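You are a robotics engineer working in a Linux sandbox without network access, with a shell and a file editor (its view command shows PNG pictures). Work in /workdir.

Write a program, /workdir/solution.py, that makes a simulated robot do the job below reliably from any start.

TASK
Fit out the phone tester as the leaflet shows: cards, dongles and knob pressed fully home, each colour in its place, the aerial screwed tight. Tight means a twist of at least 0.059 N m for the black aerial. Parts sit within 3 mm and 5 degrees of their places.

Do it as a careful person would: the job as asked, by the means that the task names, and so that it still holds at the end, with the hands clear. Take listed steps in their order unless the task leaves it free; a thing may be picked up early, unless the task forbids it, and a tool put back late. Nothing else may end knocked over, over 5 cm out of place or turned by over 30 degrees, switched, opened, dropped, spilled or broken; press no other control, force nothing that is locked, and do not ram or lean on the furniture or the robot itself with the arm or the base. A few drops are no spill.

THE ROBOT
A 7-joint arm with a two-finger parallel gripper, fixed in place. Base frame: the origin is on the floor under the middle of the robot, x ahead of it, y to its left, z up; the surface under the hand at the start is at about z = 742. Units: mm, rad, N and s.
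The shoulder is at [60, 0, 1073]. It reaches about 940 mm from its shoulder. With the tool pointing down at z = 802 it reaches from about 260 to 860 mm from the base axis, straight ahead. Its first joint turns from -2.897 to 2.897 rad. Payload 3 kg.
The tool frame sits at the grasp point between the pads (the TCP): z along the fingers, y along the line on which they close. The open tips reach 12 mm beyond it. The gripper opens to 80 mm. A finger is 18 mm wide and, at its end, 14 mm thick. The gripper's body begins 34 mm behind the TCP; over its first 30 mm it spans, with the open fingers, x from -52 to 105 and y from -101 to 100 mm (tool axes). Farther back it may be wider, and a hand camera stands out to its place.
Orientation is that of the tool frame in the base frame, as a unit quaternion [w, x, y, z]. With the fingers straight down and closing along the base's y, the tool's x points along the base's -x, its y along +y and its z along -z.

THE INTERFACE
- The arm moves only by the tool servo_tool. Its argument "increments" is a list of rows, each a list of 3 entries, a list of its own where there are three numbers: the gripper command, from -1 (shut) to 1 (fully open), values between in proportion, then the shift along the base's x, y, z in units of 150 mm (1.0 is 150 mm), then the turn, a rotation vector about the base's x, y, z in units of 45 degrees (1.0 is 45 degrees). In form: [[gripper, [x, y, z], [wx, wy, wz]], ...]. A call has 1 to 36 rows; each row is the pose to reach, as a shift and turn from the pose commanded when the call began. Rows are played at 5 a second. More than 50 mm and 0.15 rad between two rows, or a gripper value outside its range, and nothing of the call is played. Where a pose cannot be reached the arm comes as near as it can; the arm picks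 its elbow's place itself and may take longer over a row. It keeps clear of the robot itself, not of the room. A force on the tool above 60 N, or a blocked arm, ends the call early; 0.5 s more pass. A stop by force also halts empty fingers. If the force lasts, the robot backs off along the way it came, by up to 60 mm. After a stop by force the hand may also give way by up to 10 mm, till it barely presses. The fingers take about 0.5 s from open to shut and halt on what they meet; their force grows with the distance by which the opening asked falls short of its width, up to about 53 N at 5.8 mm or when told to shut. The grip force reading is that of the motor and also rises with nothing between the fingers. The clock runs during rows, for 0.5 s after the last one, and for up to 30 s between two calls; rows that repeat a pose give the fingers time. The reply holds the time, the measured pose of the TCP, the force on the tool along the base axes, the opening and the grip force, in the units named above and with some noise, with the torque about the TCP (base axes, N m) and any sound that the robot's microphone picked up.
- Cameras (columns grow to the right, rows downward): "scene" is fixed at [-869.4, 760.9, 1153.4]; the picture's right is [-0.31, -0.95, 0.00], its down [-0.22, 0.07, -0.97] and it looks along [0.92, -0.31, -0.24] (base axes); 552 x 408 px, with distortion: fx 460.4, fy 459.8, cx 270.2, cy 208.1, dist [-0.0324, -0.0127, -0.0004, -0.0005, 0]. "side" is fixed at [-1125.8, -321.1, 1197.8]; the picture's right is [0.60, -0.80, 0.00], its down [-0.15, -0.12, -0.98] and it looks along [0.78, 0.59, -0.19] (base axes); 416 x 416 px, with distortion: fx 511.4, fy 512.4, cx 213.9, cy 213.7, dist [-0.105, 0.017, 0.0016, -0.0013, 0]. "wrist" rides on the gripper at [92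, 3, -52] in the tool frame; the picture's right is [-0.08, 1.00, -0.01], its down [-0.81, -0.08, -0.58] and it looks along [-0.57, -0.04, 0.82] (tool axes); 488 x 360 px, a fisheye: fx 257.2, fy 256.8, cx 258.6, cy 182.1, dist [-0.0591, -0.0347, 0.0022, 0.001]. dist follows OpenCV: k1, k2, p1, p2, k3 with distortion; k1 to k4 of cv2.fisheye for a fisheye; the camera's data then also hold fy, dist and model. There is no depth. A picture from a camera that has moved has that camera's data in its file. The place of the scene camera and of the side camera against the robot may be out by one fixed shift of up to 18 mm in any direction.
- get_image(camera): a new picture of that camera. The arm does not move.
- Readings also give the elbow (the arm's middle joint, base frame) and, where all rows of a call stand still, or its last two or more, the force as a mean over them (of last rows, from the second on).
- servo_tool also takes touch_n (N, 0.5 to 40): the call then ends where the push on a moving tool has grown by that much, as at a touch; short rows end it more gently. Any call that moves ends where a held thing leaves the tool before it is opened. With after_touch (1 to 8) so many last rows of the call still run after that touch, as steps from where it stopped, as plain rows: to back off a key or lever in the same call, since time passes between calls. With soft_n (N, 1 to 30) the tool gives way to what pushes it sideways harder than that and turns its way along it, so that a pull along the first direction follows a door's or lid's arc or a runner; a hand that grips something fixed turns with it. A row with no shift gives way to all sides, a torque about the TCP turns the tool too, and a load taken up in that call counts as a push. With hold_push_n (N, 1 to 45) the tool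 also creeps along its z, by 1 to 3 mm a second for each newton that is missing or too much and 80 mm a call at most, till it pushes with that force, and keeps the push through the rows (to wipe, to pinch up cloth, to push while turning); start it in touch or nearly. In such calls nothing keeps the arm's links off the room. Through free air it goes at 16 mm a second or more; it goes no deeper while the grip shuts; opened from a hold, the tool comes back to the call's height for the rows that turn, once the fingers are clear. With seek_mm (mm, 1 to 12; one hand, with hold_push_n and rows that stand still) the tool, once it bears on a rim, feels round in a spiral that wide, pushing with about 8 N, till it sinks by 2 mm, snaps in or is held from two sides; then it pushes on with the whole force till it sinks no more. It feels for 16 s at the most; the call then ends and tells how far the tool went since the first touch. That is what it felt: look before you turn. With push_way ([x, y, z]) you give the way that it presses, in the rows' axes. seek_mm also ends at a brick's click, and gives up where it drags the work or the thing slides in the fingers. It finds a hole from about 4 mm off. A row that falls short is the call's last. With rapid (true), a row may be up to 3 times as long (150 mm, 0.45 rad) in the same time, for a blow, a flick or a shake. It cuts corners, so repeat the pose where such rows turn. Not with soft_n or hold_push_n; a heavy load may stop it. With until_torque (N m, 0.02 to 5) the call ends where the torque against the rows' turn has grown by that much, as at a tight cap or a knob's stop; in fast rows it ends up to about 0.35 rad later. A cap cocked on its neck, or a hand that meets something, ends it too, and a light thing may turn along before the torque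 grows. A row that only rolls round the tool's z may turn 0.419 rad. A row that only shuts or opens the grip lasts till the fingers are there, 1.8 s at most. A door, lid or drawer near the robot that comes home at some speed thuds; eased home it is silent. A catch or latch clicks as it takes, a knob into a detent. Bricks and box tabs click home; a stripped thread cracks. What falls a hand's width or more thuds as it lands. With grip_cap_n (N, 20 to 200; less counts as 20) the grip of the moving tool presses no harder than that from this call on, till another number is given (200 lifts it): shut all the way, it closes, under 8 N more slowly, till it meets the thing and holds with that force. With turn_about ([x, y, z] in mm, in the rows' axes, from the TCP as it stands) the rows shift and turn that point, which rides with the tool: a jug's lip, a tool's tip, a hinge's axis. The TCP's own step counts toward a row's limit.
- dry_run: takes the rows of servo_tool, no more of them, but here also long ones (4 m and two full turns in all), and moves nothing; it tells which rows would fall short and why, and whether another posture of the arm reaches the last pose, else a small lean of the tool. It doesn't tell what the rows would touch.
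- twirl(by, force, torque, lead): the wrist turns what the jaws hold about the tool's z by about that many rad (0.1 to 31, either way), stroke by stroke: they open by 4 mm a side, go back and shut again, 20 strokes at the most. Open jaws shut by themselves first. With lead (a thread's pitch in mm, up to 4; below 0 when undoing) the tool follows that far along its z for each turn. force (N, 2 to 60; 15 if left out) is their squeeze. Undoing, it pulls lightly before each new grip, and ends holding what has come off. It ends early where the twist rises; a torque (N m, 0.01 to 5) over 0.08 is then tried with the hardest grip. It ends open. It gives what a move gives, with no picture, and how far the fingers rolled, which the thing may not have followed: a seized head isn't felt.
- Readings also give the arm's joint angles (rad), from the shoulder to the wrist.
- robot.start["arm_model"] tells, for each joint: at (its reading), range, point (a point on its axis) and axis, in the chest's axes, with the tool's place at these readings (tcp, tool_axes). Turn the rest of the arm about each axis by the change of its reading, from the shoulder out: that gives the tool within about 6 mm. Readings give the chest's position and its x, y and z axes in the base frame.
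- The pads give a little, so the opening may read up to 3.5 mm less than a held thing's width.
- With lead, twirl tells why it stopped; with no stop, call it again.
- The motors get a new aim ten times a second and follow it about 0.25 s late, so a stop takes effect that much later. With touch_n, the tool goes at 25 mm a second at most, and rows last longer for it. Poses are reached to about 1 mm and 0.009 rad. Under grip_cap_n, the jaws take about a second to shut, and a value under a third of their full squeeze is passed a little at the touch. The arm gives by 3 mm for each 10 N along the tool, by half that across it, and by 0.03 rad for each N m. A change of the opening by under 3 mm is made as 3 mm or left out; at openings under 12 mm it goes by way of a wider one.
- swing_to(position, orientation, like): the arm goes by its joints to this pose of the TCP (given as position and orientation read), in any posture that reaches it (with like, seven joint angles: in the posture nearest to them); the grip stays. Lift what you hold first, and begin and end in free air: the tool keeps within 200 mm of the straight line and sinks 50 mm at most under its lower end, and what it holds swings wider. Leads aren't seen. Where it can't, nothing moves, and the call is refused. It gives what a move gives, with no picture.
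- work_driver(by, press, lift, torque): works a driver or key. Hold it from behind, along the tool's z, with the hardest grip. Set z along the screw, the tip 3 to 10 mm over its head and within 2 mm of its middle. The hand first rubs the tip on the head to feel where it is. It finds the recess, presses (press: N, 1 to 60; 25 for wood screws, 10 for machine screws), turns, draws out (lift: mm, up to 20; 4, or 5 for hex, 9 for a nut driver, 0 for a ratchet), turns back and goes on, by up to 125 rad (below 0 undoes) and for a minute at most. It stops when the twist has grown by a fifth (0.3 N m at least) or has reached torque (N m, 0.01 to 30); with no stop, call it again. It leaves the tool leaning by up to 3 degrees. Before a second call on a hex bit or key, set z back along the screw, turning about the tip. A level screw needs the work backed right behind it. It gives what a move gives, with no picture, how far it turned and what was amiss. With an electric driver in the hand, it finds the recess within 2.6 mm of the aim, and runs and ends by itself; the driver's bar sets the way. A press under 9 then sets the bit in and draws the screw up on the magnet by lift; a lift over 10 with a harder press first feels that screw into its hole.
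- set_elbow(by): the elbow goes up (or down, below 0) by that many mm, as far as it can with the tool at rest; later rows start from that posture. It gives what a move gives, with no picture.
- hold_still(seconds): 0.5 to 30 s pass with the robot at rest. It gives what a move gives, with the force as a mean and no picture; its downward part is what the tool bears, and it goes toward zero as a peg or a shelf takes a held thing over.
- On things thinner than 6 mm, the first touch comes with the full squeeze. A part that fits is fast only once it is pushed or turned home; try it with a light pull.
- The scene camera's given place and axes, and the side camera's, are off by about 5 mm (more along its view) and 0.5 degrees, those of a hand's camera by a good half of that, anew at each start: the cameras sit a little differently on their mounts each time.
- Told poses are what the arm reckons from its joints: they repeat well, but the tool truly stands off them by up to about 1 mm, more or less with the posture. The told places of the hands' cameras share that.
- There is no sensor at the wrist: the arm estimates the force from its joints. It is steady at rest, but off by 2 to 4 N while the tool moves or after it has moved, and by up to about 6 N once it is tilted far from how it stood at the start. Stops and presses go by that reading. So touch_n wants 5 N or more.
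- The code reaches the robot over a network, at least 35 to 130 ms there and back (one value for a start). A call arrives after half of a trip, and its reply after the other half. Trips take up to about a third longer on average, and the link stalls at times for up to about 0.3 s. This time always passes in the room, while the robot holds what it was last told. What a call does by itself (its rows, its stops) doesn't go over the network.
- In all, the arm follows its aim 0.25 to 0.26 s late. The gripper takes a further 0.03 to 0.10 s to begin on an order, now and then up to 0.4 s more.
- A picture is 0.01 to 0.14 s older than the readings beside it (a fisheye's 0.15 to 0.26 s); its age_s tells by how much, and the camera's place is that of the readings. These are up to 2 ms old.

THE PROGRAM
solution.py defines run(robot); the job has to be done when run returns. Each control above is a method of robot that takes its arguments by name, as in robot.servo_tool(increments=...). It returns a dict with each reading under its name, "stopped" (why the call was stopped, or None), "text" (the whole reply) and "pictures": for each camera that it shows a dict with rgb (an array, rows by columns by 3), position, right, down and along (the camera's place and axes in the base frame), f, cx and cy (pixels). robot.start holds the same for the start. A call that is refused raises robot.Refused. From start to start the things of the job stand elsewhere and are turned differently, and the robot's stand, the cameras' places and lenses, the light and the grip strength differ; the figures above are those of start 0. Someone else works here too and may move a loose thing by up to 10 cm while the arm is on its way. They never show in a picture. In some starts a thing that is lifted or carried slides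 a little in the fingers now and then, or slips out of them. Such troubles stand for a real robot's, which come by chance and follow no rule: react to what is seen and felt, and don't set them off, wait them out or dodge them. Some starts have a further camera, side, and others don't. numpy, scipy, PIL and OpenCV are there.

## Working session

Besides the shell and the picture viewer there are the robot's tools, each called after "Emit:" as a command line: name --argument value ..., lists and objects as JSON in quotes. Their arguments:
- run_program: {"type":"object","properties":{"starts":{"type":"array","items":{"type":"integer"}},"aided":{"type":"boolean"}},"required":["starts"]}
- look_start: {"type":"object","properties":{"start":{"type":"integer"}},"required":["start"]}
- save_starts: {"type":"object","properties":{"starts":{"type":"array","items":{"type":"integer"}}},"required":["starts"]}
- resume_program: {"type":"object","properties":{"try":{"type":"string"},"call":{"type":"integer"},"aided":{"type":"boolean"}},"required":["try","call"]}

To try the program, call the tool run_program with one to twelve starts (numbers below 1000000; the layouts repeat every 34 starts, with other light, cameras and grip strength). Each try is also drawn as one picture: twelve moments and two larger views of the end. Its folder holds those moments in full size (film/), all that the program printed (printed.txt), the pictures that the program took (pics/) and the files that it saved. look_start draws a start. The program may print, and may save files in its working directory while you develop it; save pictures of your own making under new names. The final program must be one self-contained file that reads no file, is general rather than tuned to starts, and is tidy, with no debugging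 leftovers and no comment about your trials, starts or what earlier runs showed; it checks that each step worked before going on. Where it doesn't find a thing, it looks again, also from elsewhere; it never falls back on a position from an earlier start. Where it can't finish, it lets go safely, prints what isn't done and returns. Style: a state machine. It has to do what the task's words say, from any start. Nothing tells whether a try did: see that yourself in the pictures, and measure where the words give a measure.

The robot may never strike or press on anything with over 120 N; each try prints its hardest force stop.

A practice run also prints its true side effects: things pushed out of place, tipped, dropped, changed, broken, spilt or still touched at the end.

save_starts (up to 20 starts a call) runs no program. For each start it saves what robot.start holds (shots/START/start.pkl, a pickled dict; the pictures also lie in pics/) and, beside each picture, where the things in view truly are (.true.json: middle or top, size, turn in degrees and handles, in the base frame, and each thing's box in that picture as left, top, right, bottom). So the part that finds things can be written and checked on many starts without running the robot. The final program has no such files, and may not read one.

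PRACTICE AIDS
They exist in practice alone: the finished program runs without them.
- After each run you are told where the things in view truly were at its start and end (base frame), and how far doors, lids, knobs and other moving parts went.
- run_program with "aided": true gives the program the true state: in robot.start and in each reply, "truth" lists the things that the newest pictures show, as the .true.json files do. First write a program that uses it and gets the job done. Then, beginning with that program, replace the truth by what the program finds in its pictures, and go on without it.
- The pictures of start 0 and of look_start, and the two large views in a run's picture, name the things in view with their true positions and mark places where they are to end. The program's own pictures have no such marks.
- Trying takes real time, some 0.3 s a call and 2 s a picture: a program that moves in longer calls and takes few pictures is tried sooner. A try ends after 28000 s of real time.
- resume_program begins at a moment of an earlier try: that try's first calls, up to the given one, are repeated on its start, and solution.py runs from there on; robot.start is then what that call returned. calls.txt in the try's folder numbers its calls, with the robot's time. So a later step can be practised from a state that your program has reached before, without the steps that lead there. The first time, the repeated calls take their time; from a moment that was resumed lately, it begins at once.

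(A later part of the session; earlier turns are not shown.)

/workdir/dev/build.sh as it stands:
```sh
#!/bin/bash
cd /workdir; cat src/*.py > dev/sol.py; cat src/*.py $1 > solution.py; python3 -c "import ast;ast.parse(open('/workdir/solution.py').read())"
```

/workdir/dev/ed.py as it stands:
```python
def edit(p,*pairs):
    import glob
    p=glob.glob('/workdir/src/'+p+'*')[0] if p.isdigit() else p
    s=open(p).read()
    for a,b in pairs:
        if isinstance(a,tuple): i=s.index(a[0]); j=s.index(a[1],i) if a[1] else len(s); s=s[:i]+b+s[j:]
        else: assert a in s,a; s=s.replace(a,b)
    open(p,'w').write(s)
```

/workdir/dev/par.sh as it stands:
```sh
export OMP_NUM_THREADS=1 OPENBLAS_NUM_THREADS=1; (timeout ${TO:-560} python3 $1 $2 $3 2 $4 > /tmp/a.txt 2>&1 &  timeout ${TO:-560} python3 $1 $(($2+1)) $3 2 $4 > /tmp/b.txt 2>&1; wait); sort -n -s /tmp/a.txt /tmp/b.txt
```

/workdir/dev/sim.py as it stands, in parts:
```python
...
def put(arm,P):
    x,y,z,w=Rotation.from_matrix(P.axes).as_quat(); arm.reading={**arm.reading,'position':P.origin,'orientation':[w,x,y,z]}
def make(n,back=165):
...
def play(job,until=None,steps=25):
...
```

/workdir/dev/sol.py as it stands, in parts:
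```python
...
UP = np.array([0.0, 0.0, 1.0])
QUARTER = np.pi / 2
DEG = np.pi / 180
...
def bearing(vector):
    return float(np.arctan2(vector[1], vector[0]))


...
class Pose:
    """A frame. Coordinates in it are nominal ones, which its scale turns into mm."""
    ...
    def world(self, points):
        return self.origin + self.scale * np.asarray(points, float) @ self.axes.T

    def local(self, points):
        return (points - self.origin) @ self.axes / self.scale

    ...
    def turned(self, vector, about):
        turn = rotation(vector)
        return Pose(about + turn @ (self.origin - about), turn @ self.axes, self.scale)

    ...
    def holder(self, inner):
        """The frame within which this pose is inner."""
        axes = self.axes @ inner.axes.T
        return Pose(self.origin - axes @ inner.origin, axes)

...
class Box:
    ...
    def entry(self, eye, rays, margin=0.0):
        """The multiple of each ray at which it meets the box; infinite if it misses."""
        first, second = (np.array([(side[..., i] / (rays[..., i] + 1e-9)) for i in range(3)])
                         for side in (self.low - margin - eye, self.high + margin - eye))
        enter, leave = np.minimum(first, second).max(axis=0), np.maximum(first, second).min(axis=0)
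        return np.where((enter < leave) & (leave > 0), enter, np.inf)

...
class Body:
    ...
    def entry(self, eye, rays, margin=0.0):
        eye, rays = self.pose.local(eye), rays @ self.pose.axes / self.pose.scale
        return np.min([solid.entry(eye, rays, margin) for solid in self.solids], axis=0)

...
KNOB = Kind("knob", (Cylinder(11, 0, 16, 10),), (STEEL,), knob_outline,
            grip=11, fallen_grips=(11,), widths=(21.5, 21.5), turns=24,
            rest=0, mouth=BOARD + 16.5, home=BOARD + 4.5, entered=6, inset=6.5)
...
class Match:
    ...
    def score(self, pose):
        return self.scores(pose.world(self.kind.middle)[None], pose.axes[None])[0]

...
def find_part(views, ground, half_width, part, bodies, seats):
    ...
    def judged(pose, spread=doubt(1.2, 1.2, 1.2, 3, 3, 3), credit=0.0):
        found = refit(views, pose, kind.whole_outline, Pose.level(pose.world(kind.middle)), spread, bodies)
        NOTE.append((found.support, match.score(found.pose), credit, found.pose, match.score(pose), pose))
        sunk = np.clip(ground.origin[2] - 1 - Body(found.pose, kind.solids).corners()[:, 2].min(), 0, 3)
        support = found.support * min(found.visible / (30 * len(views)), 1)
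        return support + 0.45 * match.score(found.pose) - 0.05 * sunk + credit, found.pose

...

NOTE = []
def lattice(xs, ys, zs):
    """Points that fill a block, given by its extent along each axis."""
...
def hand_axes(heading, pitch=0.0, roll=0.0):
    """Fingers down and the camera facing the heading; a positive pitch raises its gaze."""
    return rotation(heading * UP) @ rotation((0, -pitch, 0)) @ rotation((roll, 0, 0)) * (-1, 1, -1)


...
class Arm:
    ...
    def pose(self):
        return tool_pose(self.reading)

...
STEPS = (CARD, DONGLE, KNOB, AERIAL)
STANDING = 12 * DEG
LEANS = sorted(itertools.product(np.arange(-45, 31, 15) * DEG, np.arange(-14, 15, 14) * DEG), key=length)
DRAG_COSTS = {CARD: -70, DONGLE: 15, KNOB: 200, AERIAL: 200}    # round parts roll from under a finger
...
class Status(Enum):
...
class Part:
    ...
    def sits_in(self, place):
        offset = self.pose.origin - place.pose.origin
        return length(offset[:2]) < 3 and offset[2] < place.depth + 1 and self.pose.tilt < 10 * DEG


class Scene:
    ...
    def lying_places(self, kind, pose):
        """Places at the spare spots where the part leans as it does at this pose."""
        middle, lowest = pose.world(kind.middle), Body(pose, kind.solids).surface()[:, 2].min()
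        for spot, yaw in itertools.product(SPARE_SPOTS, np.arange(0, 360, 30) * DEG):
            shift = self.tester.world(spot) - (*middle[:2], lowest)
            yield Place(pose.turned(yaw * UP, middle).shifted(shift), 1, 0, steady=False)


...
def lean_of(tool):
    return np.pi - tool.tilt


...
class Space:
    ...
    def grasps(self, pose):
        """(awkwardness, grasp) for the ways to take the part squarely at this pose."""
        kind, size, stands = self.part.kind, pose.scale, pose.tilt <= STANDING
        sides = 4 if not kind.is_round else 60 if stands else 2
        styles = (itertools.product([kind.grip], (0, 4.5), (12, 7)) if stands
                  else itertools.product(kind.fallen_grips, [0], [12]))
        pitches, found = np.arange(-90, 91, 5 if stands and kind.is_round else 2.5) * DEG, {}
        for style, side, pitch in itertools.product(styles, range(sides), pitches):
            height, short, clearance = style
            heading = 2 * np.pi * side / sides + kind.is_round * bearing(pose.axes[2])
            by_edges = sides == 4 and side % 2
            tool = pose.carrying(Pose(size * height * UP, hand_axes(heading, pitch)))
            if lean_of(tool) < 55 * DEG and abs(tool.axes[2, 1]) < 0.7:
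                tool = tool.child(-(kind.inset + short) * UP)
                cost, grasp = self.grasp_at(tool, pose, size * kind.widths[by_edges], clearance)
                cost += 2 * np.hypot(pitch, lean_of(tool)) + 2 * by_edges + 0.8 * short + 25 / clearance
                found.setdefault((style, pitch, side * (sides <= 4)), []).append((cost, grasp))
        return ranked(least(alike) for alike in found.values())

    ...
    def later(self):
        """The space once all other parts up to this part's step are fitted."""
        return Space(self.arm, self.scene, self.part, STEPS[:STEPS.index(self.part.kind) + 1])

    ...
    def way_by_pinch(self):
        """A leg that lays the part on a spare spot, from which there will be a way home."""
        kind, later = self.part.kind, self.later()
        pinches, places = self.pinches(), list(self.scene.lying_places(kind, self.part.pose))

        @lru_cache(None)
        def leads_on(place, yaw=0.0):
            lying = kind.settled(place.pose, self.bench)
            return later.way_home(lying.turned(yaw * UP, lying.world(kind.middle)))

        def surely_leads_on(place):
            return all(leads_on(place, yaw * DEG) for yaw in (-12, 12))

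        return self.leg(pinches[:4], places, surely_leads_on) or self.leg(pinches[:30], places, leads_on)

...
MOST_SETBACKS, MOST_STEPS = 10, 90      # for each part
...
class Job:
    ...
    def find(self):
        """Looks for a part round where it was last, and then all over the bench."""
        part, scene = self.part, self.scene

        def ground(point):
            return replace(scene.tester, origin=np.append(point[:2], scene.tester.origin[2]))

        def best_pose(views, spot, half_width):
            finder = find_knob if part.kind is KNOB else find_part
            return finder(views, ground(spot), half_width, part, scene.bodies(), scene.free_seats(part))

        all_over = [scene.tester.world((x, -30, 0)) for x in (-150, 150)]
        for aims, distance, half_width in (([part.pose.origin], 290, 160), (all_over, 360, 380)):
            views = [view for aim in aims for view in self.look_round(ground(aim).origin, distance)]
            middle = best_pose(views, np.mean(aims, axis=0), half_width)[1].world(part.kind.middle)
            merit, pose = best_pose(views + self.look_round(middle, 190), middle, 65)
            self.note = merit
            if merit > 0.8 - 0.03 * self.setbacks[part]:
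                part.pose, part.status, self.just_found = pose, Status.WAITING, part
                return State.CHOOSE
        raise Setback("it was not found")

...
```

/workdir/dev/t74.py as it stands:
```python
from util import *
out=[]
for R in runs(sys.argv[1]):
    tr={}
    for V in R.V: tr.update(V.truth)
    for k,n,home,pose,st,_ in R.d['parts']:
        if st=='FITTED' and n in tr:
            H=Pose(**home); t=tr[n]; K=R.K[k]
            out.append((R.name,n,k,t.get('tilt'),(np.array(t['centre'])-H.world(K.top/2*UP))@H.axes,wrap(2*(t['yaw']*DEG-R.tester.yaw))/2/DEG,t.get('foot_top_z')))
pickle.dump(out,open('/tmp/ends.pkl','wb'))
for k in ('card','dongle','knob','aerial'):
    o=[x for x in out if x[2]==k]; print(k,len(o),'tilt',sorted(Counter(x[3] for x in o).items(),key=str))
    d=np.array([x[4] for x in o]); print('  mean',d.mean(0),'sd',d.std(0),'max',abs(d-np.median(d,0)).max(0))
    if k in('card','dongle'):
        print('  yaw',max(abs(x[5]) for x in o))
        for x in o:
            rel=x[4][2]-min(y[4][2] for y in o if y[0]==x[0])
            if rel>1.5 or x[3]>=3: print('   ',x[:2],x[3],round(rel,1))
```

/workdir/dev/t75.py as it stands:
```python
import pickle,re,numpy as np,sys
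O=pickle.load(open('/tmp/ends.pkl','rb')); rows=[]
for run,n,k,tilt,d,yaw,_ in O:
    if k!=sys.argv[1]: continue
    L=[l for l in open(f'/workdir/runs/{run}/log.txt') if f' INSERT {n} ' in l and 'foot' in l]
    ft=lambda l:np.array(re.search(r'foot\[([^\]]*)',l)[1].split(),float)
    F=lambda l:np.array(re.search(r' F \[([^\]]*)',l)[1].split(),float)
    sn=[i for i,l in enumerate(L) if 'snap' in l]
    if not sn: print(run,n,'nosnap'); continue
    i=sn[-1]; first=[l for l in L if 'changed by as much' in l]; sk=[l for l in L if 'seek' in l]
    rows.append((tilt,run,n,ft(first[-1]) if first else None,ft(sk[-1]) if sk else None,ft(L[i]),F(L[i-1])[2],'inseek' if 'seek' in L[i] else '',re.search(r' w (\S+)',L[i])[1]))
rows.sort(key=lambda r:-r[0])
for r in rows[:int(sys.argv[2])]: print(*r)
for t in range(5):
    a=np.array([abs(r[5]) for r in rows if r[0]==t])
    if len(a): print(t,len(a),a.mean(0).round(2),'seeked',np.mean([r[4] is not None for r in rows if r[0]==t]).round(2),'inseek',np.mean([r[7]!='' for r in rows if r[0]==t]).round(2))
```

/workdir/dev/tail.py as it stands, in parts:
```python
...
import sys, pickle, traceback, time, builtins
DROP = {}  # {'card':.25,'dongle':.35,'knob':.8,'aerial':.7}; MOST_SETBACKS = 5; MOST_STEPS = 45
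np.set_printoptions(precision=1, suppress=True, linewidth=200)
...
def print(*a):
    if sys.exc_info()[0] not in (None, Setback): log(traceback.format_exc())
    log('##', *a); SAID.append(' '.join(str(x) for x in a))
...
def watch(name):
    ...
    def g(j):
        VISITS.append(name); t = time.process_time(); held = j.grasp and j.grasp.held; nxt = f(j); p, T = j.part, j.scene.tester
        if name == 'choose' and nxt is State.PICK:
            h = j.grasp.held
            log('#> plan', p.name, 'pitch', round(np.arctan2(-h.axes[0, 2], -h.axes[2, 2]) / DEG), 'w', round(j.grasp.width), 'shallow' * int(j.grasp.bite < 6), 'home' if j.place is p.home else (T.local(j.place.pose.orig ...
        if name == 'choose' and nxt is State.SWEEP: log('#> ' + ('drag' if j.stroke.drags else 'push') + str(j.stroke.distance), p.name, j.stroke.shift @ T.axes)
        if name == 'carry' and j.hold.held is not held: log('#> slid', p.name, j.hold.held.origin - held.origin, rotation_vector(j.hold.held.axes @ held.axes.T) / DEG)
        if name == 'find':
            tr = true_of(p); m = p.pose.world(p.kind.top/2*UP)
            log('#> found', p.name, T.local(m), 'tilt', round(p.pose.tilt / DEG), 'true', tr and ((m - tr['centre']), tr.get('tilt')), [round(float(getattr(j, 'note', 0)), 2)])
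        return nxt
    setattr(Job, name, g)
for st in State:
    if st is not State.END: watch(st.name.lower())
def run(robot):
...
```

```bash
cd /workdir/dev && python3 - <<'E'
from ed import edit
edit('60',
('STANDING = 12 * DEG\n','STANDING, MOST_LEAN = 12 * DEG, 55 * DEG\n'),
('lean_of(tool) < 55 * DEG','lean_of(tool) < MOST_LEAN'),
('''        kind, later = self.part.kind, self.later()
        pinches, places = self.pinches(), list(self.scene.lying_places(kind, self.part.pose))
''','''        kind, laid, later = self.part.kind, self.part.pose, self.later()
        if laid.tilt > np.pi - STANDING:        # from its head, it goes onto its side
            laid = laid.turned(QUARTER * laid.axes[:, 1], laid.origin)
        pinches = [entry for entry in self.pinches() if lean_of(laid.holder(entry[1].held)) < MOST_LEAN]
        places = list(self.scene.lying_places(kind, laid))
'''))
edit('40',('        NOTE.append((found.support, match.score(found.pose), credit, found.pose, match.score(pose), pose))\n',''),('NOTE = []\n',''))
edit('70',('            self.note = merit\n',''))
edit('tail.py',("for st in State:\n","""MERITS = [0]
def noting(f):
    def g(*a): r = f(*a); MERITS.append(r[0]); return r
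    return g
find_part, find_knob = noting(find_part), noting(find_knob)
for st in State:
"""),("getattr(j, 'note', 0)","MERITS[-1]"))
E
cd .. && dev/build.sh dev/tail.py; cd dev; cat > t77.py <<'E'
from sim import *
for n in range(*map(int,sys.argv[1:4])):
    job=make(n); sc=job.scene; kind=eval(sys.argv[4]); p=[p for p in sc.parts if p.kind is kind][0]; K=[q for q in sc.parts if q.kind is KNOB][0]
    for q in sc.parts:
        if STEPS.index(q.kind)<STEPS.index(kind): q.pose,q.status=q.home.pose,Status.FITTED
    o=K.pose.origin if kind is KNOB else sc.tester.world((-100+20*n,-100,0))
    p.pose=Pose(o+kind.top*sc.tester.scale*UP,hand_axes(0.0 if kind is KNOB else n*1.0),sc.tester.scale)
    put(job.arm,Pose(sc.tester.world((0,-60,170)),hand_axes(bearing(o-job.arm.shoulder))))
    t=time.time(); print(n,sc.tester.local(o).round(),*play(job,lambda j:p.sits_in(p.home),6),round(time.time()-t),flush=True)
E
TO=400 bash par.sh t77.py 0 12 KNOB
```

```text
0 [-198. -183.    0.] knob:push19 knob:push19 knob:push19 knob:push19 knob:push19 knob:push19 163
1 [ 158. -175.    0.] knob:push20 knob:push20 knob:push20 knob:push20 knob:push20 knob:push20 155
2 [-94.  83.   0.] knob:push69 knob:push30 knob:push20 knob:push20 knob:push20 knob:push20 160
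3 [ 267. -116.    0.] knob:push19 knob:push19 knob:push19 knob:push19 knob:push19 knob:push19 163
```

```bash
cd /workdir/dev && python3 - <<'E'
from ed import edit
edit('60',
('STANDING, MOST_LEAN = 12 * DEG, 55 * DEG\n','STANDING = 12 * DEG\n'),
('lean_of(tool) < MOST_LEAN','lean_of(tool) < 55 * DEG'),
(('        kind, laid, later = ','        @lru_cache(None)'),'''        kind, later = self.part.kind, self.later()
        pinches, places = self.pinches(), list(self.scene.lying_places(kind, self.part.pose))

'''))
edit('tail.py',("DROP = {}  # {'card':.25,'dongle':.35,'knob':.8,'aerial':.7}; MOST_SETBACKS = 5; MOST_STEPS = 45","DROP = {'card':.2,'dongle':.3,'knob':.7,'aerial':.6}; MOST_SETBACKS = 7; MOST_STEPS = 60"))
E
cd .. && dev/build.sh dev/tail.py; awk 'length>110{print FILENAME": "FNR": "length}' src/*.py
```

```text
src/20_models.py: 167: 119
src/40_finders.py: 68: 113
src/40_finders.py: 108: 114
src/40_finders.py: 110: 118
src/40_finders.py: 167: 113
src/40_finders.py: 247: 114
src/40_finders.py: 252: 112
src/40_finders.py: 344: 123
src/60_plan.py: 235: 111
src/60_plan.py: 340: 112
src/70_job.py: 294: 115
src/70_job.py: 357: 112
```

Emit:
run_program --starts '[36,38,39,40,43,44,47,50,51,52]' --aided true

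```text
start 36: the program ran to its end; ended at 1246 s after 571 calls; force stops 0; side effects: none; picture: runs/035_start36/film.png
truly, at the start (base frame, mm): green test card middle [469.0, 408.0, 765.0], turned 52.0 degrees; red test card middle [524.0, 477.0, 765.0], turned 52.0 degrees; black test card middle [551.0, 512.0, 765.0], turned -128.0 degrees; blue test card middle [497.0, 443.0, 765.0], turned 52.0 degrees; yellow dongle middle [842.0, 282.0, 768.0], turned -128.0 degrees; orange dongle middle [814.0, 248.0, 768.0], turned 52.0 degrees; white dongle middle [760.0, 179.0, 768.0], turned 52.0 degrees; purple dongle middle [787.0, 213.0, 768.0], turned -128.0 degrees; black aerial middle [613.0, 236.0, 780.0], turned -34.0 degrees; silver knob middle [644.0, 480.0, 745.0], turned -33.0 degrees
truly, at the end (base frame, mm): green test card middle [633.0, 425.0, 787.0], turned -38.0 degrees; red test card middle [660.0, 404.0, 788.0], turned -38.0 degrees; black test card middle [687.0, 383.0, 787.0], turned -38.0 degrees; blue test card middle [714.0, 362.0, 788.0], turned -38.0 degrees; yellow dongle middle [595.0, 378.0, 787.0], turned 141.0 degrees; orange dongle middle [622.0, 356.0, 787.0], turned -39.0 degrees; white dongle middle [649.0, 335.0, 787.0], turned -38.0 degrees; purple dongle middle [676.0, 314.0, 787.0], turned 142.0 degrees; black aerial middle [749.0, 341.0, 806.0], turned 51.0 degrees; silver knob middle [710.0, 292.0, 774.0], turned -139.0 degrees; tester leaflet middle [908.0, 504.0, 865.0], turned -55.0 degrees; duster middle [935.0, 126.0, 759.0], its own corners [[967.0, 114.0, 739.0], [964.0, 208.0, 739.0], [998.0, 165.0, 759.0], [893.0, 29.0, 739.0]], 19% lying open
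5 setbacks;  ['The tester is fitted out.']

start 38: the program ran to its end; ended at 885 s after 472 calls; force stops 0; side effects: none; picture: runs/035_start38/film.png
truly, at the start (base frame, mm): green test card middle [428.0, 643.0, 766.0], turned -144.0 degrees; red test card middle [319.0, 562.0, 766.0], turned 36.0 degrees; black test card middle [355.0, 589.0, 766.0], turned -144.0 degrees; blue test card middle [391.0, 615.0, 766.0], turned -144.0 degrees; yellow dongle middle [611.0, 318.0, 768.0], turned 36.0 degrees; orange dongle middle [575.0, 291.0, 768.0], turned 36.0 degrees; white dongle middle [538.0, 264.0, 768.0], turned 36.0 degrees; purple dongle middle [647.0, 345.0, 768.0], turned 36.0 degrees; black aerial middle [410.0, 350.0, 781.0], turned -54.0 degrees; silver knob middle [523.0, 570.0, 746.0], turned 47.0 degrees
truly, at the end (base frame, mm): green test card middle [481.0, 539.0, 789.0], turned -54.0 degrees; red test card middle [503.0, 510.0, 789.0], turned -54.0 degrees; black test card middle [524.0, 482.0, 789.0], turned -54.0 degrees; blue test card middle [544.0, 454.0, 789.0], turned -54.0 degrees; yellow dongle middle [431.0, 502.0, 789.0], turned -54.0 degrees; orange dongle middle [452.0, 473.0, 788.0], turned -54.0 degrees; white dongle middle [472.0, 444.0, 789.0], turned -53.0 degrees; purple dongle middle [494.0, 416.0, 788.0], turned -54.0 degrees; black aerial middle [574.0, 424.0, 808.0], turned 52.0 degrees; silver knob middle [522.0, 385.0, 775.0], turned -29.0 degrees; tester leaflet middle [722.0, 645.0, 871.0], turned -40.0 degrees; duster middle [695.0, 168.0, 759.0], its own corners [[723.0, 148.0, 739.0], [745.0, 240.0, 739.0], [767.0, 190.0, 759.0], [629.0, 86.0, 739.0]], 19% lying open
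3 setbacks;  ['The tester is fitted out.']

start 39: the program ran to its end; ended at 1408 s after 726 calls; force stops 0; side effects: none; picture: runs/035_start39/film.png
truly, at the start (base frame, mm): green test card middle [239.0, 549.0, 760.0], turned 78.0 degrees; red test card middle [219.0, 458.0, 760.0], turned 78.0 degrees; black test card middle [248.0, 595.0, 760.0], turned -102.0 degrees; blue test card middle [229.0, 504.0, 760.0], turned 78.0 degrees; yellow dongle middle [591.0, 427.0, 762.0], turned 78.0 degrees; orange dongle middle [601.0, 472.0, 762.0], turned 78.0 degrees; white dongle middle [581.0, 381.0, 762.0], turned 78.0 degrees; purple dongle middle [610.0, 518.0, 762.0], turned 78.0 degrees; black aerial middle [429.0, 362.0, 775.0], turned -12.0 degrees; silver knob middle [362.0, 350.0, 739.0], turned 92.0 degrees
truly, at the end (base frame, mm): green test card middle [354.0, 553.0, 783.0], turned -12.0 degrees; red test card middle [390.0, 545.0, 783.0], turned -12.0 degrees; black test card middle [426.0, 537.0, 783.0], turned -12.0 degrees; blue test card middle [462.0, 530.0, 783.0], turned -12.0 degrees; yellow dongle middle [341.0, 489.0, 783.0], turned -12.0 degrees; orange dongle middle [376.0, 482.0, 783.0], turned 167.0 degrees; white dongle middle [413.0, 474.0, 784.0], turned -12.0 degrees; purple dongle middle [449.0, 466.0, 783.0], turned -12.0 degrees; black aerial middle [505.0, 527.0, 803.0], turned 60.0 degrees; silver knob middle [491.0, 461.0, 770.0], turned -112.0 degrees; tester leaflet middle [515.0, 781.0, 863.0], turned -5.0 degrees; duster middle [762.0, 415.0, 752.0], its own corners [[797.0, 418.0, 731.0], [752.0, 502.0, 732.0], [802.0, 478.0, 752.0], [768.0, 310.0, 731.0]], 19% lying open
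7 setbacks;  ['The tester is fitted out.']

start 40: the program ran to its end; ended at 1350 s after 643 calls; force stops 0; side effects: none; picture: runs/035_start40/film.png
truly, at the start (base frame, mm): green test card middle [26.0, 646.0, 774.0], turned -87.0 degrees; red test card middle [28.0, 599.0, 774.0], turned 93.0 degrees; black test card middle [24.0, 692.0, 774.0], turned 93.0 degrees; blue test card middle [22.0, 740.0, 774.0], turned 93.0 degrees; yellow dongle middle [396.0, 662.0, 777.0], turned 93.0 degrees; orange dongle middle [394.0, 709.0, 777.0], turned 93.0 degrees; white dongle middle [398.0, 615.0, 777.0], turned 93.0 degrees; purple dongle middle [392.0, 756.0, 777.0], turned 93.0 degrees; black aerial middle [252.0, 568.0, 790.0], turned 4.0 degrees; silver knob middle [377.0, 568.0, 753.0], turned 106.0 degrees
truly, at the end (base frame, mm): green test card middle [135.0, 725.0, 798.0], turned 3.0 degrees; red test card middle [172.0, 727.0, 798.0], turned 3.0 degrees; black test card middle [209.0, 728.0, 798.0], turned 3.0 degrees; blue test card middle [245.0, 730.0, 798.0], turned 3.0 degrees; yellow dongle middle [139.0, 659.0, 798.0], turned -177.0 degrees; orange dongle middle [175.0, 662.0, 797.0], turned -177.0 degrees; white dongle middle [212.0, 663.0, 798.0], turned 2.0 degrees; purple dongle middle [248.0, 665.0, 798.0], turned -178.0 degrees; black aerial middle [288.0, 738.0, 818.0], turned -121.0 degrees; silver knob middle [291.0, 671.0, 784.0], turned -163.0 degrees; tester leaflet middle [230.0, 950.0, 870.0], turned 18.0 degrees; duster middle [565.0, 694.0, 766.0], its own corners [[597.0, 706.0, 746.0], [533.0, 776.0, 747.0], [587.0, 766.0, 766.0], [597.0, 594.0, 746.0]], 19% lying open
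6 setbacks;  ['The tester is fitted out.']

start 43: the program ran to its end; ended at 1362 s after 621 calls; force stops 0; side effects: none; picture: runs/035_start43/film.png
truly, at the start (base frame, mm): green test card middle [154.0, 642.0, 773.0], turned 92.0 degrees; red test card middle [158.0, 549.0, 773.0], turned 92.0 degrees; black test card middle [152.0, 688.0, 773.0], turned -88.0 degrees; blue test card middle [156.0, 596.0, 773.0], turned 92.0 degrees; yellow dongle middle [526.0, 611.0, 776.0], turned 92.0 degrees; purple dongle middle [522.0, 703.0, 776.0], turned 92.0 degrees; white dongle middle [524.0, 657.0, 776.0], turned 92.0 degrees; orange dongle middle [527.0, 564.0, 776.0], turned 92.0 degrees; black aerial middle [385.0, 508.0, 789.0], turned 2.0 degrees; silver knob middle [393.0, 761.0, 752.0], turned -153.0 degrees
truly, at the end (base frame, mm): green test card middle [267.0, 674.0, 796.0], turned 2.0 degrees; red test card middle [303.0, 675.0, 796.0], turned 2.0 degrees; black test card middle [339.0, 677.0, 797.0], turned 2.0 degrees; blue test card middle [375.0, 678.0, 797.0], turned 2.0 degrees; yellow dongle middle [269.0, 610.0, 796.0], turned 2.0 degrees; purple dongle middle [305.0, 611.0, 796.0], turned -178.0 degrees; white dongle middle [341.0, 612.0, 796.0], turned 2.0 degrees; orange dongle middle [376.0, 612.0, 797.0], turned 2.0 degrees; black aerial middle [417.0, 686.0, 816.0], turned -124.0 degrees; silver knob middle [420.0, 619.0, 783.0], turned -93.0 degrees; tester leaflet middle [381.0, 938.0, 869.0], turned -3.0 degrees; duster middle [695.0, 641.0, 765.0], its own corners [[727.0, 653.0, 745.0], [664.0, 723.0, 746.0], [717.0, 713.0, 765.0], [726.0, 541.0, 745.0]], 19% lying open
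3 setbacks;  ['The tester is fitted out.']

start 44: the program ran to its end; ended at 946 s after 486 calls; force stops 0; side effects: none; picture: runs/035_start44/film.png
truly, at the start (base frame, mm): green test card middle [451.0, 504.0, 774.0], turned 56.0 degrees; red test card middle [427.0, 467.0, 774.0], turned -124.0 degrees; black test card middle [476.0, 541.0, 774.0], turned -124.0 degrees; blue test card middle [401.0, 429.0, 774.0], turned -124.0 degrees; yellow dongle middle [783.0, 335.0, 777.0], turned -124.0 degrees; purple dongle middle [709.0, 224.0, 777.0], turned -124.0 degrees; white dongle middle [734.0, 261.0, 777.0], turned 56.0 degrees; orange dongle middle [759.0, 298.0, 777.0], turned 56.0 degrees; black aerial middle [567.0, 258.0, 789.0], turned -37.0 degrees; silver knob middle [773.0, 378.0, 754.0], turned -134.0 degrees
truly, at the end (base frame, mm): green test card middle [563.0, 462.0, 796.0], turned -34.0 degrees; red test card middle [592.0, 442.0, 796.0], turned -34.0 degrees; black test card middle [621.0, 423.0, 796.0], turned -34.0 degrees; blue test card middle [650.0, 403.0, 796.0], turned -34.0 degrees; yellow dongle middle [528.0, 410.0, 797.0], turned 146.0 degrees; purple dongle middle [557.0, 391.0, 797.0], turned 146.0 degrees; white dongle middle [586.0, 371.0, 796.0], turned -34.0 degrees; orange dongle middle [615.0, 352.0, 796.0], turned -34.0 degrees; black aerial middle [687.0, 385.0, 815.0], turned -30.0 degrees; silver knob middle [651.0, 332.0, 783.0], turned 62.0 degrees; tester leaflet middle [836.0, 544.0, 879.0], turned -35.0 degrees; duster middle [888.0, 185.0, 767.0], its own corners [[921.0, 176.0, 747.0], [911.0, 270.0, 748.0], [948.0, 230.0, 767.0], [854.0, 86.0, 747.0]], 19% lying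 open
4 setbacks;  ['The tester is fitted out.']

start 47: the program ran to its end; ended at 1169 s after 575 calls; force stops 0; side effects: none; picture: runs/035_start47/film.png
truly, at the start (base frame, mm): green test card middle [103.0, 721.0, 769.0], turned 36.0 degrees; red test card middle [67.0, 694.0, 769.0], turned 36.0 degrees; black test card middle [141.0, 748.0, 769.0], turned -144.0 degrees; blue test card middle [30.0, 666.0, 769.0], turned 36.0 degrees; yellow dongle middle [323.0, 423.0, 772.0], turned -144.0 degrees; orange dongle middle [286.0, 396.0, 772.0], turned -144.0 degrees; white dongle middle [360.0, 450.0, 772.0], turned 36.0 degrees; purple dongle middle [249.0, 368.0, 772.0], turned 36.0 degrees; black aerial middle [122.0, 455.0, 785.0], turned -54.0 degrees; silver knob middle [-21.0, 565.0, 749.0], turned 15.0 degrees
truly, at the end (base frame, mm): green test card middle [193.0, 645.0, 793.0], turned -54.0 degrees; red test card middle [215.0, 616.0, 793.0], turned -54.0 degrees; black test card middle [236.0, 587.0, 793.0], turned -54.0 degrees; blue test card middle [257.0, 558.0, 793.0], turned -54.0 degrees; yellow dongle middle [142.0, 607.0, 792.0], turned -54.0 degrees; orange dongle middle [163.0, 578.0, 793.0], turned 127.0 degrees; white dongle middle [184.0, 549.0, 793.0], turned -54.0 degrees; purple dongle middle [206.0, 521.0, 792.0], turned -54.0 degrees; black aerial middle [287.0, 528.0, 812.0], turned 60.0 degrees; silver knob middle [234.0, 488.0, 779.0], turned 0.0 degrees; tester leaflet middle [469.0, 702.0, 883.0], turned -42.0 degrees; duster middle [406.0, 273.0, 762.0], its own corners [[435.0, 253.0, 742.0], [457.0, 345.0, 742.0], [478.0, 294.0, 762.0], [341.0, 191.0, 742.0]], 19% lying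 open
4 setbacks;  ['The tester is fitted out.']

start 50: the program ran to its end; ended at 883 s after 426 calls; force stops 0; side effects: none; picture: runs/035_start50/film.png
truly, at the start (base frame, mm): green test card middle [459.0, 507.0, 765.0], turned 53.0 degrees; red test card middle [405.0, 436.0, 765.0], turned 53.0 degrees; black test card middle [486.0, 543.0, 765.0], turned -127.0 degrees; blue test card middle [433.0, 472.0, 765.0], turned 53.0 degrees; yellow dongle middle [728.0, 249.0, 768.0], turned 53.0 degrees; purple dongle middle [755.0, 285.0, 768.0], turned -127.0 degrees; white dongle middle [782.0, 321.0, 768.0], turned 53.0 degrees; orange dongle middle [701.0, 213.0, 768.0], turned -127.0 degrees; black aerial middle [553.0, 258.0, 780.0], turned -37.0 degrees; silver knob middle [516.0, 238.0, 745.0], turned 62.0 degrees
truly, at the end (base frame, mm): green test card middle [568.0, 459.0, 788.0], turned -37.0 degrees; red test card middle [596.0, 438.0, 788.0], turned -37.0 degrees; black test card middle [624.0, 417.0, 788.0], turned -37.0 degrees; blue test card middle [652.0, 396.0, 788.0], turned -37.0 degrees; yellow dongle middle [530.0, 409.0, 787.0], turned -37.0 degrees; purple dongle middle [559.0, 388.0, 787.0], turned 143.0 degrees; white dongle middle [587.0, 367.0, 787.0], turned -37.0 degrees; orange dongle middle [615.0, 346.0, 788.0], turned 143.0 degrees; black aerial middle [688.0, 376.0, 807.0], turned 51.0 degrees; silver knob middle [650.0, 324.0, 775.0], turned 17.0 degrees; tester leaflet middle [797.0, 596.0, 880.0], turned -55.0 degrees; duster middle [878.0, 165.0, 759.0], its own corners [[910.0, 154.0, 738.0], [906.0, 248.0, 739.0], [940.0, 206.0, 759.0], [838.0, 68.0, 738.0]], 19% lying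 open
1 setbacks;  ['The tester is fitted out.']

start 51: the program ran to its end; ended at 926 s after 482 calls; force stops 0; side effects: none; picture: runs/035_start51/film.png
truly, at the start (base frame, mm): green test card middle [64.0, 557.0, 769.0], turned -88.0 degrees; red test card middle [61.0, 643.0, 769.0], turned 92.0 degrees; black test card middle [65.0, 513.0, 769.0], turned -88.0 degrees; blue test card middle [62.0, 600.0, 769.0], turned -88.0 degrees; yellow dongle middle [434.0, 567.0, 772.0], turned 92.0 degrees; purple dongle middle [431.0, 654.0, 772.0], turned 92.0 degrees; white dongle middle [435.0, 524.0, 772.0], turned 92.0 degrees; orange dongle middle [432.0, 611.0, 772.0], turned 92.0 degrees; black aerial middle [284.0, 461.0, 784.0], turned 5.0 degrees; silver knob middle [429.0, 453.0, 750.0], turned 67.0 degrees
truly, at the end (base frame, mm): green test card middle [179.0, 629.0, 792.0], turned 2.0 degrees; red test card middle [214.0, 631.0, 791.0], turned 2.0 degrees; black test card middle [248.0, 632.0, 791.0], turned 2.0 degrees; blue test card middle [282.0, 633.0, 791.0], turned 2.0 degrees; yellow dongle middle [181.0, 570.0, 791.0], turned 2.0 degrees; purple dongle middle [215.0, 570.0, 791.0], turned -178.0 degrees; white dongle middle [250.0, 572.0, 791.0], turned 2.0 degrees; orange dongle middle [284.0, 573.0, 791.0], turned 1.0 degrees; black aerial middle [321.0, 640.0, 810.0], turned 23.0 degrees; silver knob middle [323.0, 577.0, 778.0], turned 23.0 degrees; tester leaflet middle [250.0, 874.0, 883.0], turned -17.0 degrees; duster middle [603.0, 595.0, 763.0], its own corners [[636.0, 607.0, 743.0], [573.0, 677.0, 744.0], [626.0, 666.0, 763.0], [633.0, 494.0, 743.0]], 19% lying open
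3 setbacks;  ['The tester is fitted out.']

start 52: the program ran to its end; ended at 1031 s after 504 calls; force stops 0; side effects: none; picture: runs/035_start52/film.png
truly, at the start (base frame, mm): green test card middle [102.0, 715.0, 779.0], turned 95.0 degrees; red test card middle [106.0, 668.0, 779.0], turned 95.0 degrees; black test card middle [113.0, 573.0, 779.0], turned -85.0 degrees; blue test card middle [109.0, 621.0, 779.0], turned 95.0 degrees; yellow dongle middle [474.0, 697.0, 782.0], turned 95.0 degrees; orange dongle middle [471.0, 745.0, 782.0], turned 95.0 degrees; white dongle middle [482.0, 602.0, 782.0], turned 95.0 degrees; purple dongle middle [478.0, 650.0, 782.0], turned 95.0 degrees; black aerial middle [341.0, 542.0, 795.0], turned 5.0 degrees; silver knob middle [404.0, 528.0, 758.0], turned -151.0 degrees
truly, at the end (base frame, mm): green test card middle [214.0, 704.0, 803.0], turned 5.0 degrees; red test card middle [251.0, 707.0, 804.0], turned 5.0 degrees; black test card middle [289.0, 710.0, 803.0], turned 5.0 degrees; blue test card middle [326.0, 713.0, 803.0], turned 5.0 degrees; yellow dongle middle [220.0, 638.0, 803.0], turned 4.0 degrees; orange dongle middle [257.0, 640.0, 803.0], turned -175.0 degrees; white dongle middle [294.0, 644.0, 803.0], turned 5.0 degrees; purple dongle middle [331.0, 647.0, 803.0], turned 4.0 degrees; black aerial middle [369.0, 722.0, 823.0], turned 67.0 degrees; silver knob middle [374.0, 654.0, 789.0], turned -101.0 degrees; tester leaflet middle [336.0, 904.0, 893.0], turned 1.0 degrees; duster middle [646.0, 688.0, 771.0], its own corners [[678.0, 701.0, 751.0], [611.0, 769.0, 751.0], [665.0, 760.0, 771.0], [681.0, 589.0, 751.0]], 19% lying open
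4 setbacks;  ['The tester is fitted out.']
```

```bash
cd /workdir/dev; python3 story.py '035*'; python3 t74.py '035*'; python3 t75.py dongle 6; python3 t75.py card 4
```

```text
035_start36
   blue car p0w7 DROP @-125,102,2t86 p85w45s>lie @-40,-120,2t86 p-70w38s
   black ca p0w7 DROP @-144,48,2t86 drag40 @-151,83,2t86 p-86w39s>lie CA:slip @-49,-121,2t86 p-86w45s>lie @-39,-162,2t86 p37w38s
   knob p-5w21 DROP @-102,79,8t0 p-5w21
   aerial p0w8 DROP @30,-138,43t0(ERR2 s1.19) p0w8
035_start38
   white do p0w9 DROP @14,-102,4t90 p90w50s>lie @-39,-117,4t90 p40w18s
   purple d p0w9 DROP @153,57,4t90 p90w47s>lie @103,-129,4t90 p-75w18s
   knob p-15w21 DROP @-80,81,8t0 p-15w21
035_start39
   yellow d p0w9 DROP @176,-42,30t0 p0w9
   orange d p0w9 DROP @139,-20,4t90 push100 @133,-35,4t90 p75w52s>lie @-40,-116,4t90 p-63w18s PI:nogrip @-90,-137,4t90 p-75w18s CA:slip swing @-63,-93,4t90 p105w43s>lie @102,-113,4t90 p-65w18s
   purple d p0w9 DROP @126,7,7t95 p-80w25s>lie @-41,-115,4t90 p-68w18s
   knob p0w22 DROP @34,-79,8t0 push30 @61,-79,8t0 p0w22
   aerial p0w9 DROP @34,-136,43t0 p0w9
035_start40
   yellow d p0w9 DROP @125,-16,5t90 p90w31s>lie @-28,-133,9t90 p38w9
   orange d p0w9 CA:slip @119,70,4t90 p75w51s>lie PI:nogrip @125,114,4t90 drag60 @99,115,4t90 push60 @141,74,4t90 drag90 @140,-13,5t90 p-105w52s>lie @-40,-114,4t90 p-63w18s
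   white do p0w9 DROP @-4,-26,59t17 p0w9
   aerial p0w9 DROP @-19,-115,6t92 p-65w9s slid p0w9 PI:moved @73,36,79t0(ERR4 s1.33)
035_start43
   black ca p0w7 DROP @-124,49,24t179 drag20 @-134,20,3t86 drag70 @-145,90,2t86 p86w41s>lie @-39,-117,2t86 p-63w40s
   aerial p0w9 DROP @58,-8,32t92 push20 @60,-10,32t92 push20 @65,-9,32t92 push30 @67,-9,31t92 p-78w25s>lie PI:slip @139,12,6t92 push160 @150,-39,6t92 push110 @147,-144,6t92 p-70w9s
035_start44
   blue car p0w7 DROP @-136,-45,20t89 p52w7s
   orange d p0w9 DROP @185,2,30t1(ERR2 s1.56) p0w9
   knob p10w21 DROP @133,75,10t93(ERR2 s1.01) p103w20>lie @104,-115,10t93(ERR2 s1.08) p-60w21
   aerial p0w8 DROP @53,-93,38t0 p0w8
035_start47
   black ca p0w7 DROP @-131,63,2t86 p-100w54s>lie @-43,-122,2t86 p-65w40s
   green ca p0w7 DROP @-129,-59,2t86 p45w56s>lie @-34,-140,2t86 p-75w40s>rest p0w7
   purple d p0w9 DROP @128,-40,4t90 p45w18s
   aerial p0w9 DROP @12,114,6t92 p-108w14s>lie @-45,-115,5t92 p50w9s
035_start50
   orange d p0w9 DROP @101,-75,9t90 push20 @118,-75,9t90 p120w37>lie @-33,-124,9t90 p-165w48>lie @-39,-117,9t90 p42w9>rest p0w9
035_start51
   green ca p0w7 DROP @-208,-10,27t86 p-60w38s
   purple d p0w9 DROP @17,-4,30t90 p-180w46s>lie @-40,-116,4t90 p37w17s
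   knob p0w20 DROP @122,-204,10t93 p-63w20
035_start52
   green ca p0w7 DROP @-123,25,6t84 p-30w51>lie swing @-48,-116,3t86 p-68w41s
   yellow d p-7w9 DROP @174,4,30t0 p-7w9
   orange d p20w19 DROP @133,21,16t107 p107w9>lie @-109,-165,9t90 p42w9s
   knob p0w22 DROP @90,-135,7t0 p0w22
card 40 tilt [(0, 31), (1, 7), (2, 1), (4, 1)]
  mean [ 0.32 -0.06  0.86] sd [0.57 0.56 0.48] max [1.24 1.69 1.41]
  yaw 0.5892309135446883
    ('035_start51', 'green card') 4 1.0
dongle 40 tilt [(0, 26), (1, 10), (2, 2), (4, 1), (5, 1)]
  mean [ 0.4  -0.06  0.57] sd [0.6  0.48 0.61] max [2.18 1.43 1.28]
  yaw 0.9052509101493504
    ('035_start38', 'white dongle') 4 1.0
    ('035_start43', 'orange dongle') 5 1.0
knob 10 tilt [(0, 10)]
  mean [0.15 0.31 0.11] sd [0.5  0.59 0.39] max [1.08 1.12 0.61]
aerial 10 tilt [(0, 10)]
  mean [-0.07  0.37  1.17] sd [0.45 0.4  0.38] max [0.93 0.63 0.85]
5 035_start43 orange dongle [0.2 0.5 5.5] None [ 0.5  0.9 -1.2] 14.8  8.8
4 035_start38 white dongle [-0.6 -0.2  6.7] None [-0.6 -0.2  0.4] 5.7  16.7
2 035_start40 yellow dongle [-0.4  0.9  4.9] None [-0.4  0.4 -0.8] 20.9  9.2
2 035_start51 purple dongle [-0.1  0.4  7.1] None [0.1 0.2 1.2] 10.2  16.2
1 035_start36 orange dongle [-0.1  0.2  8.5] None [ 0.3 -0.6 -0.3] 13.8  8.7
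1 035_start38 purple dongle [-1.  -0.2  1.6] None [-0.9  0.2 -0.7] 4.2  16.6
0 26 [0.3  0.3  0.66] seeked 0.0 inseek 0.0
1 10 [0.37 0.43 0.64] seeked 0.1 inseek 0.1
2 2 [0.25 0.3  1.  ] seeked 0.0 inseek 0.0
4 1 [0.6 0.2 0.4] seeked 0.0 inseek 0.0
4 035_start51 green card [-0.3  1.   8.6] [-1.1 -1.4  7.8] [-2.4  1.   0.3] 34.3  36.5
2 035_start38 blue card [0.3 0.4 6. ] None [0.3 0.6 0.5] 9.2  5.9
1 035_start39 black card [-0.3  0.8  6.5] None [0.  0.  0.4] 23.2  5.9
1 035_start43 black card [0.2 0.1 0.1] None [0.2 0.1 0.1] 1.4  38.8
0 31 [0.2  0.38 0.37] seeked 0.0 inseek 0.0
1 7 [0.26 0.37 0.43] seeked 0.0 inseek 0.0
2 1 [0.3 0.6 0.5] seeked 0.0 inseek 0.0
4 1 [2.4 1.  0.3] seeked 1.0 inseek 0.0
```

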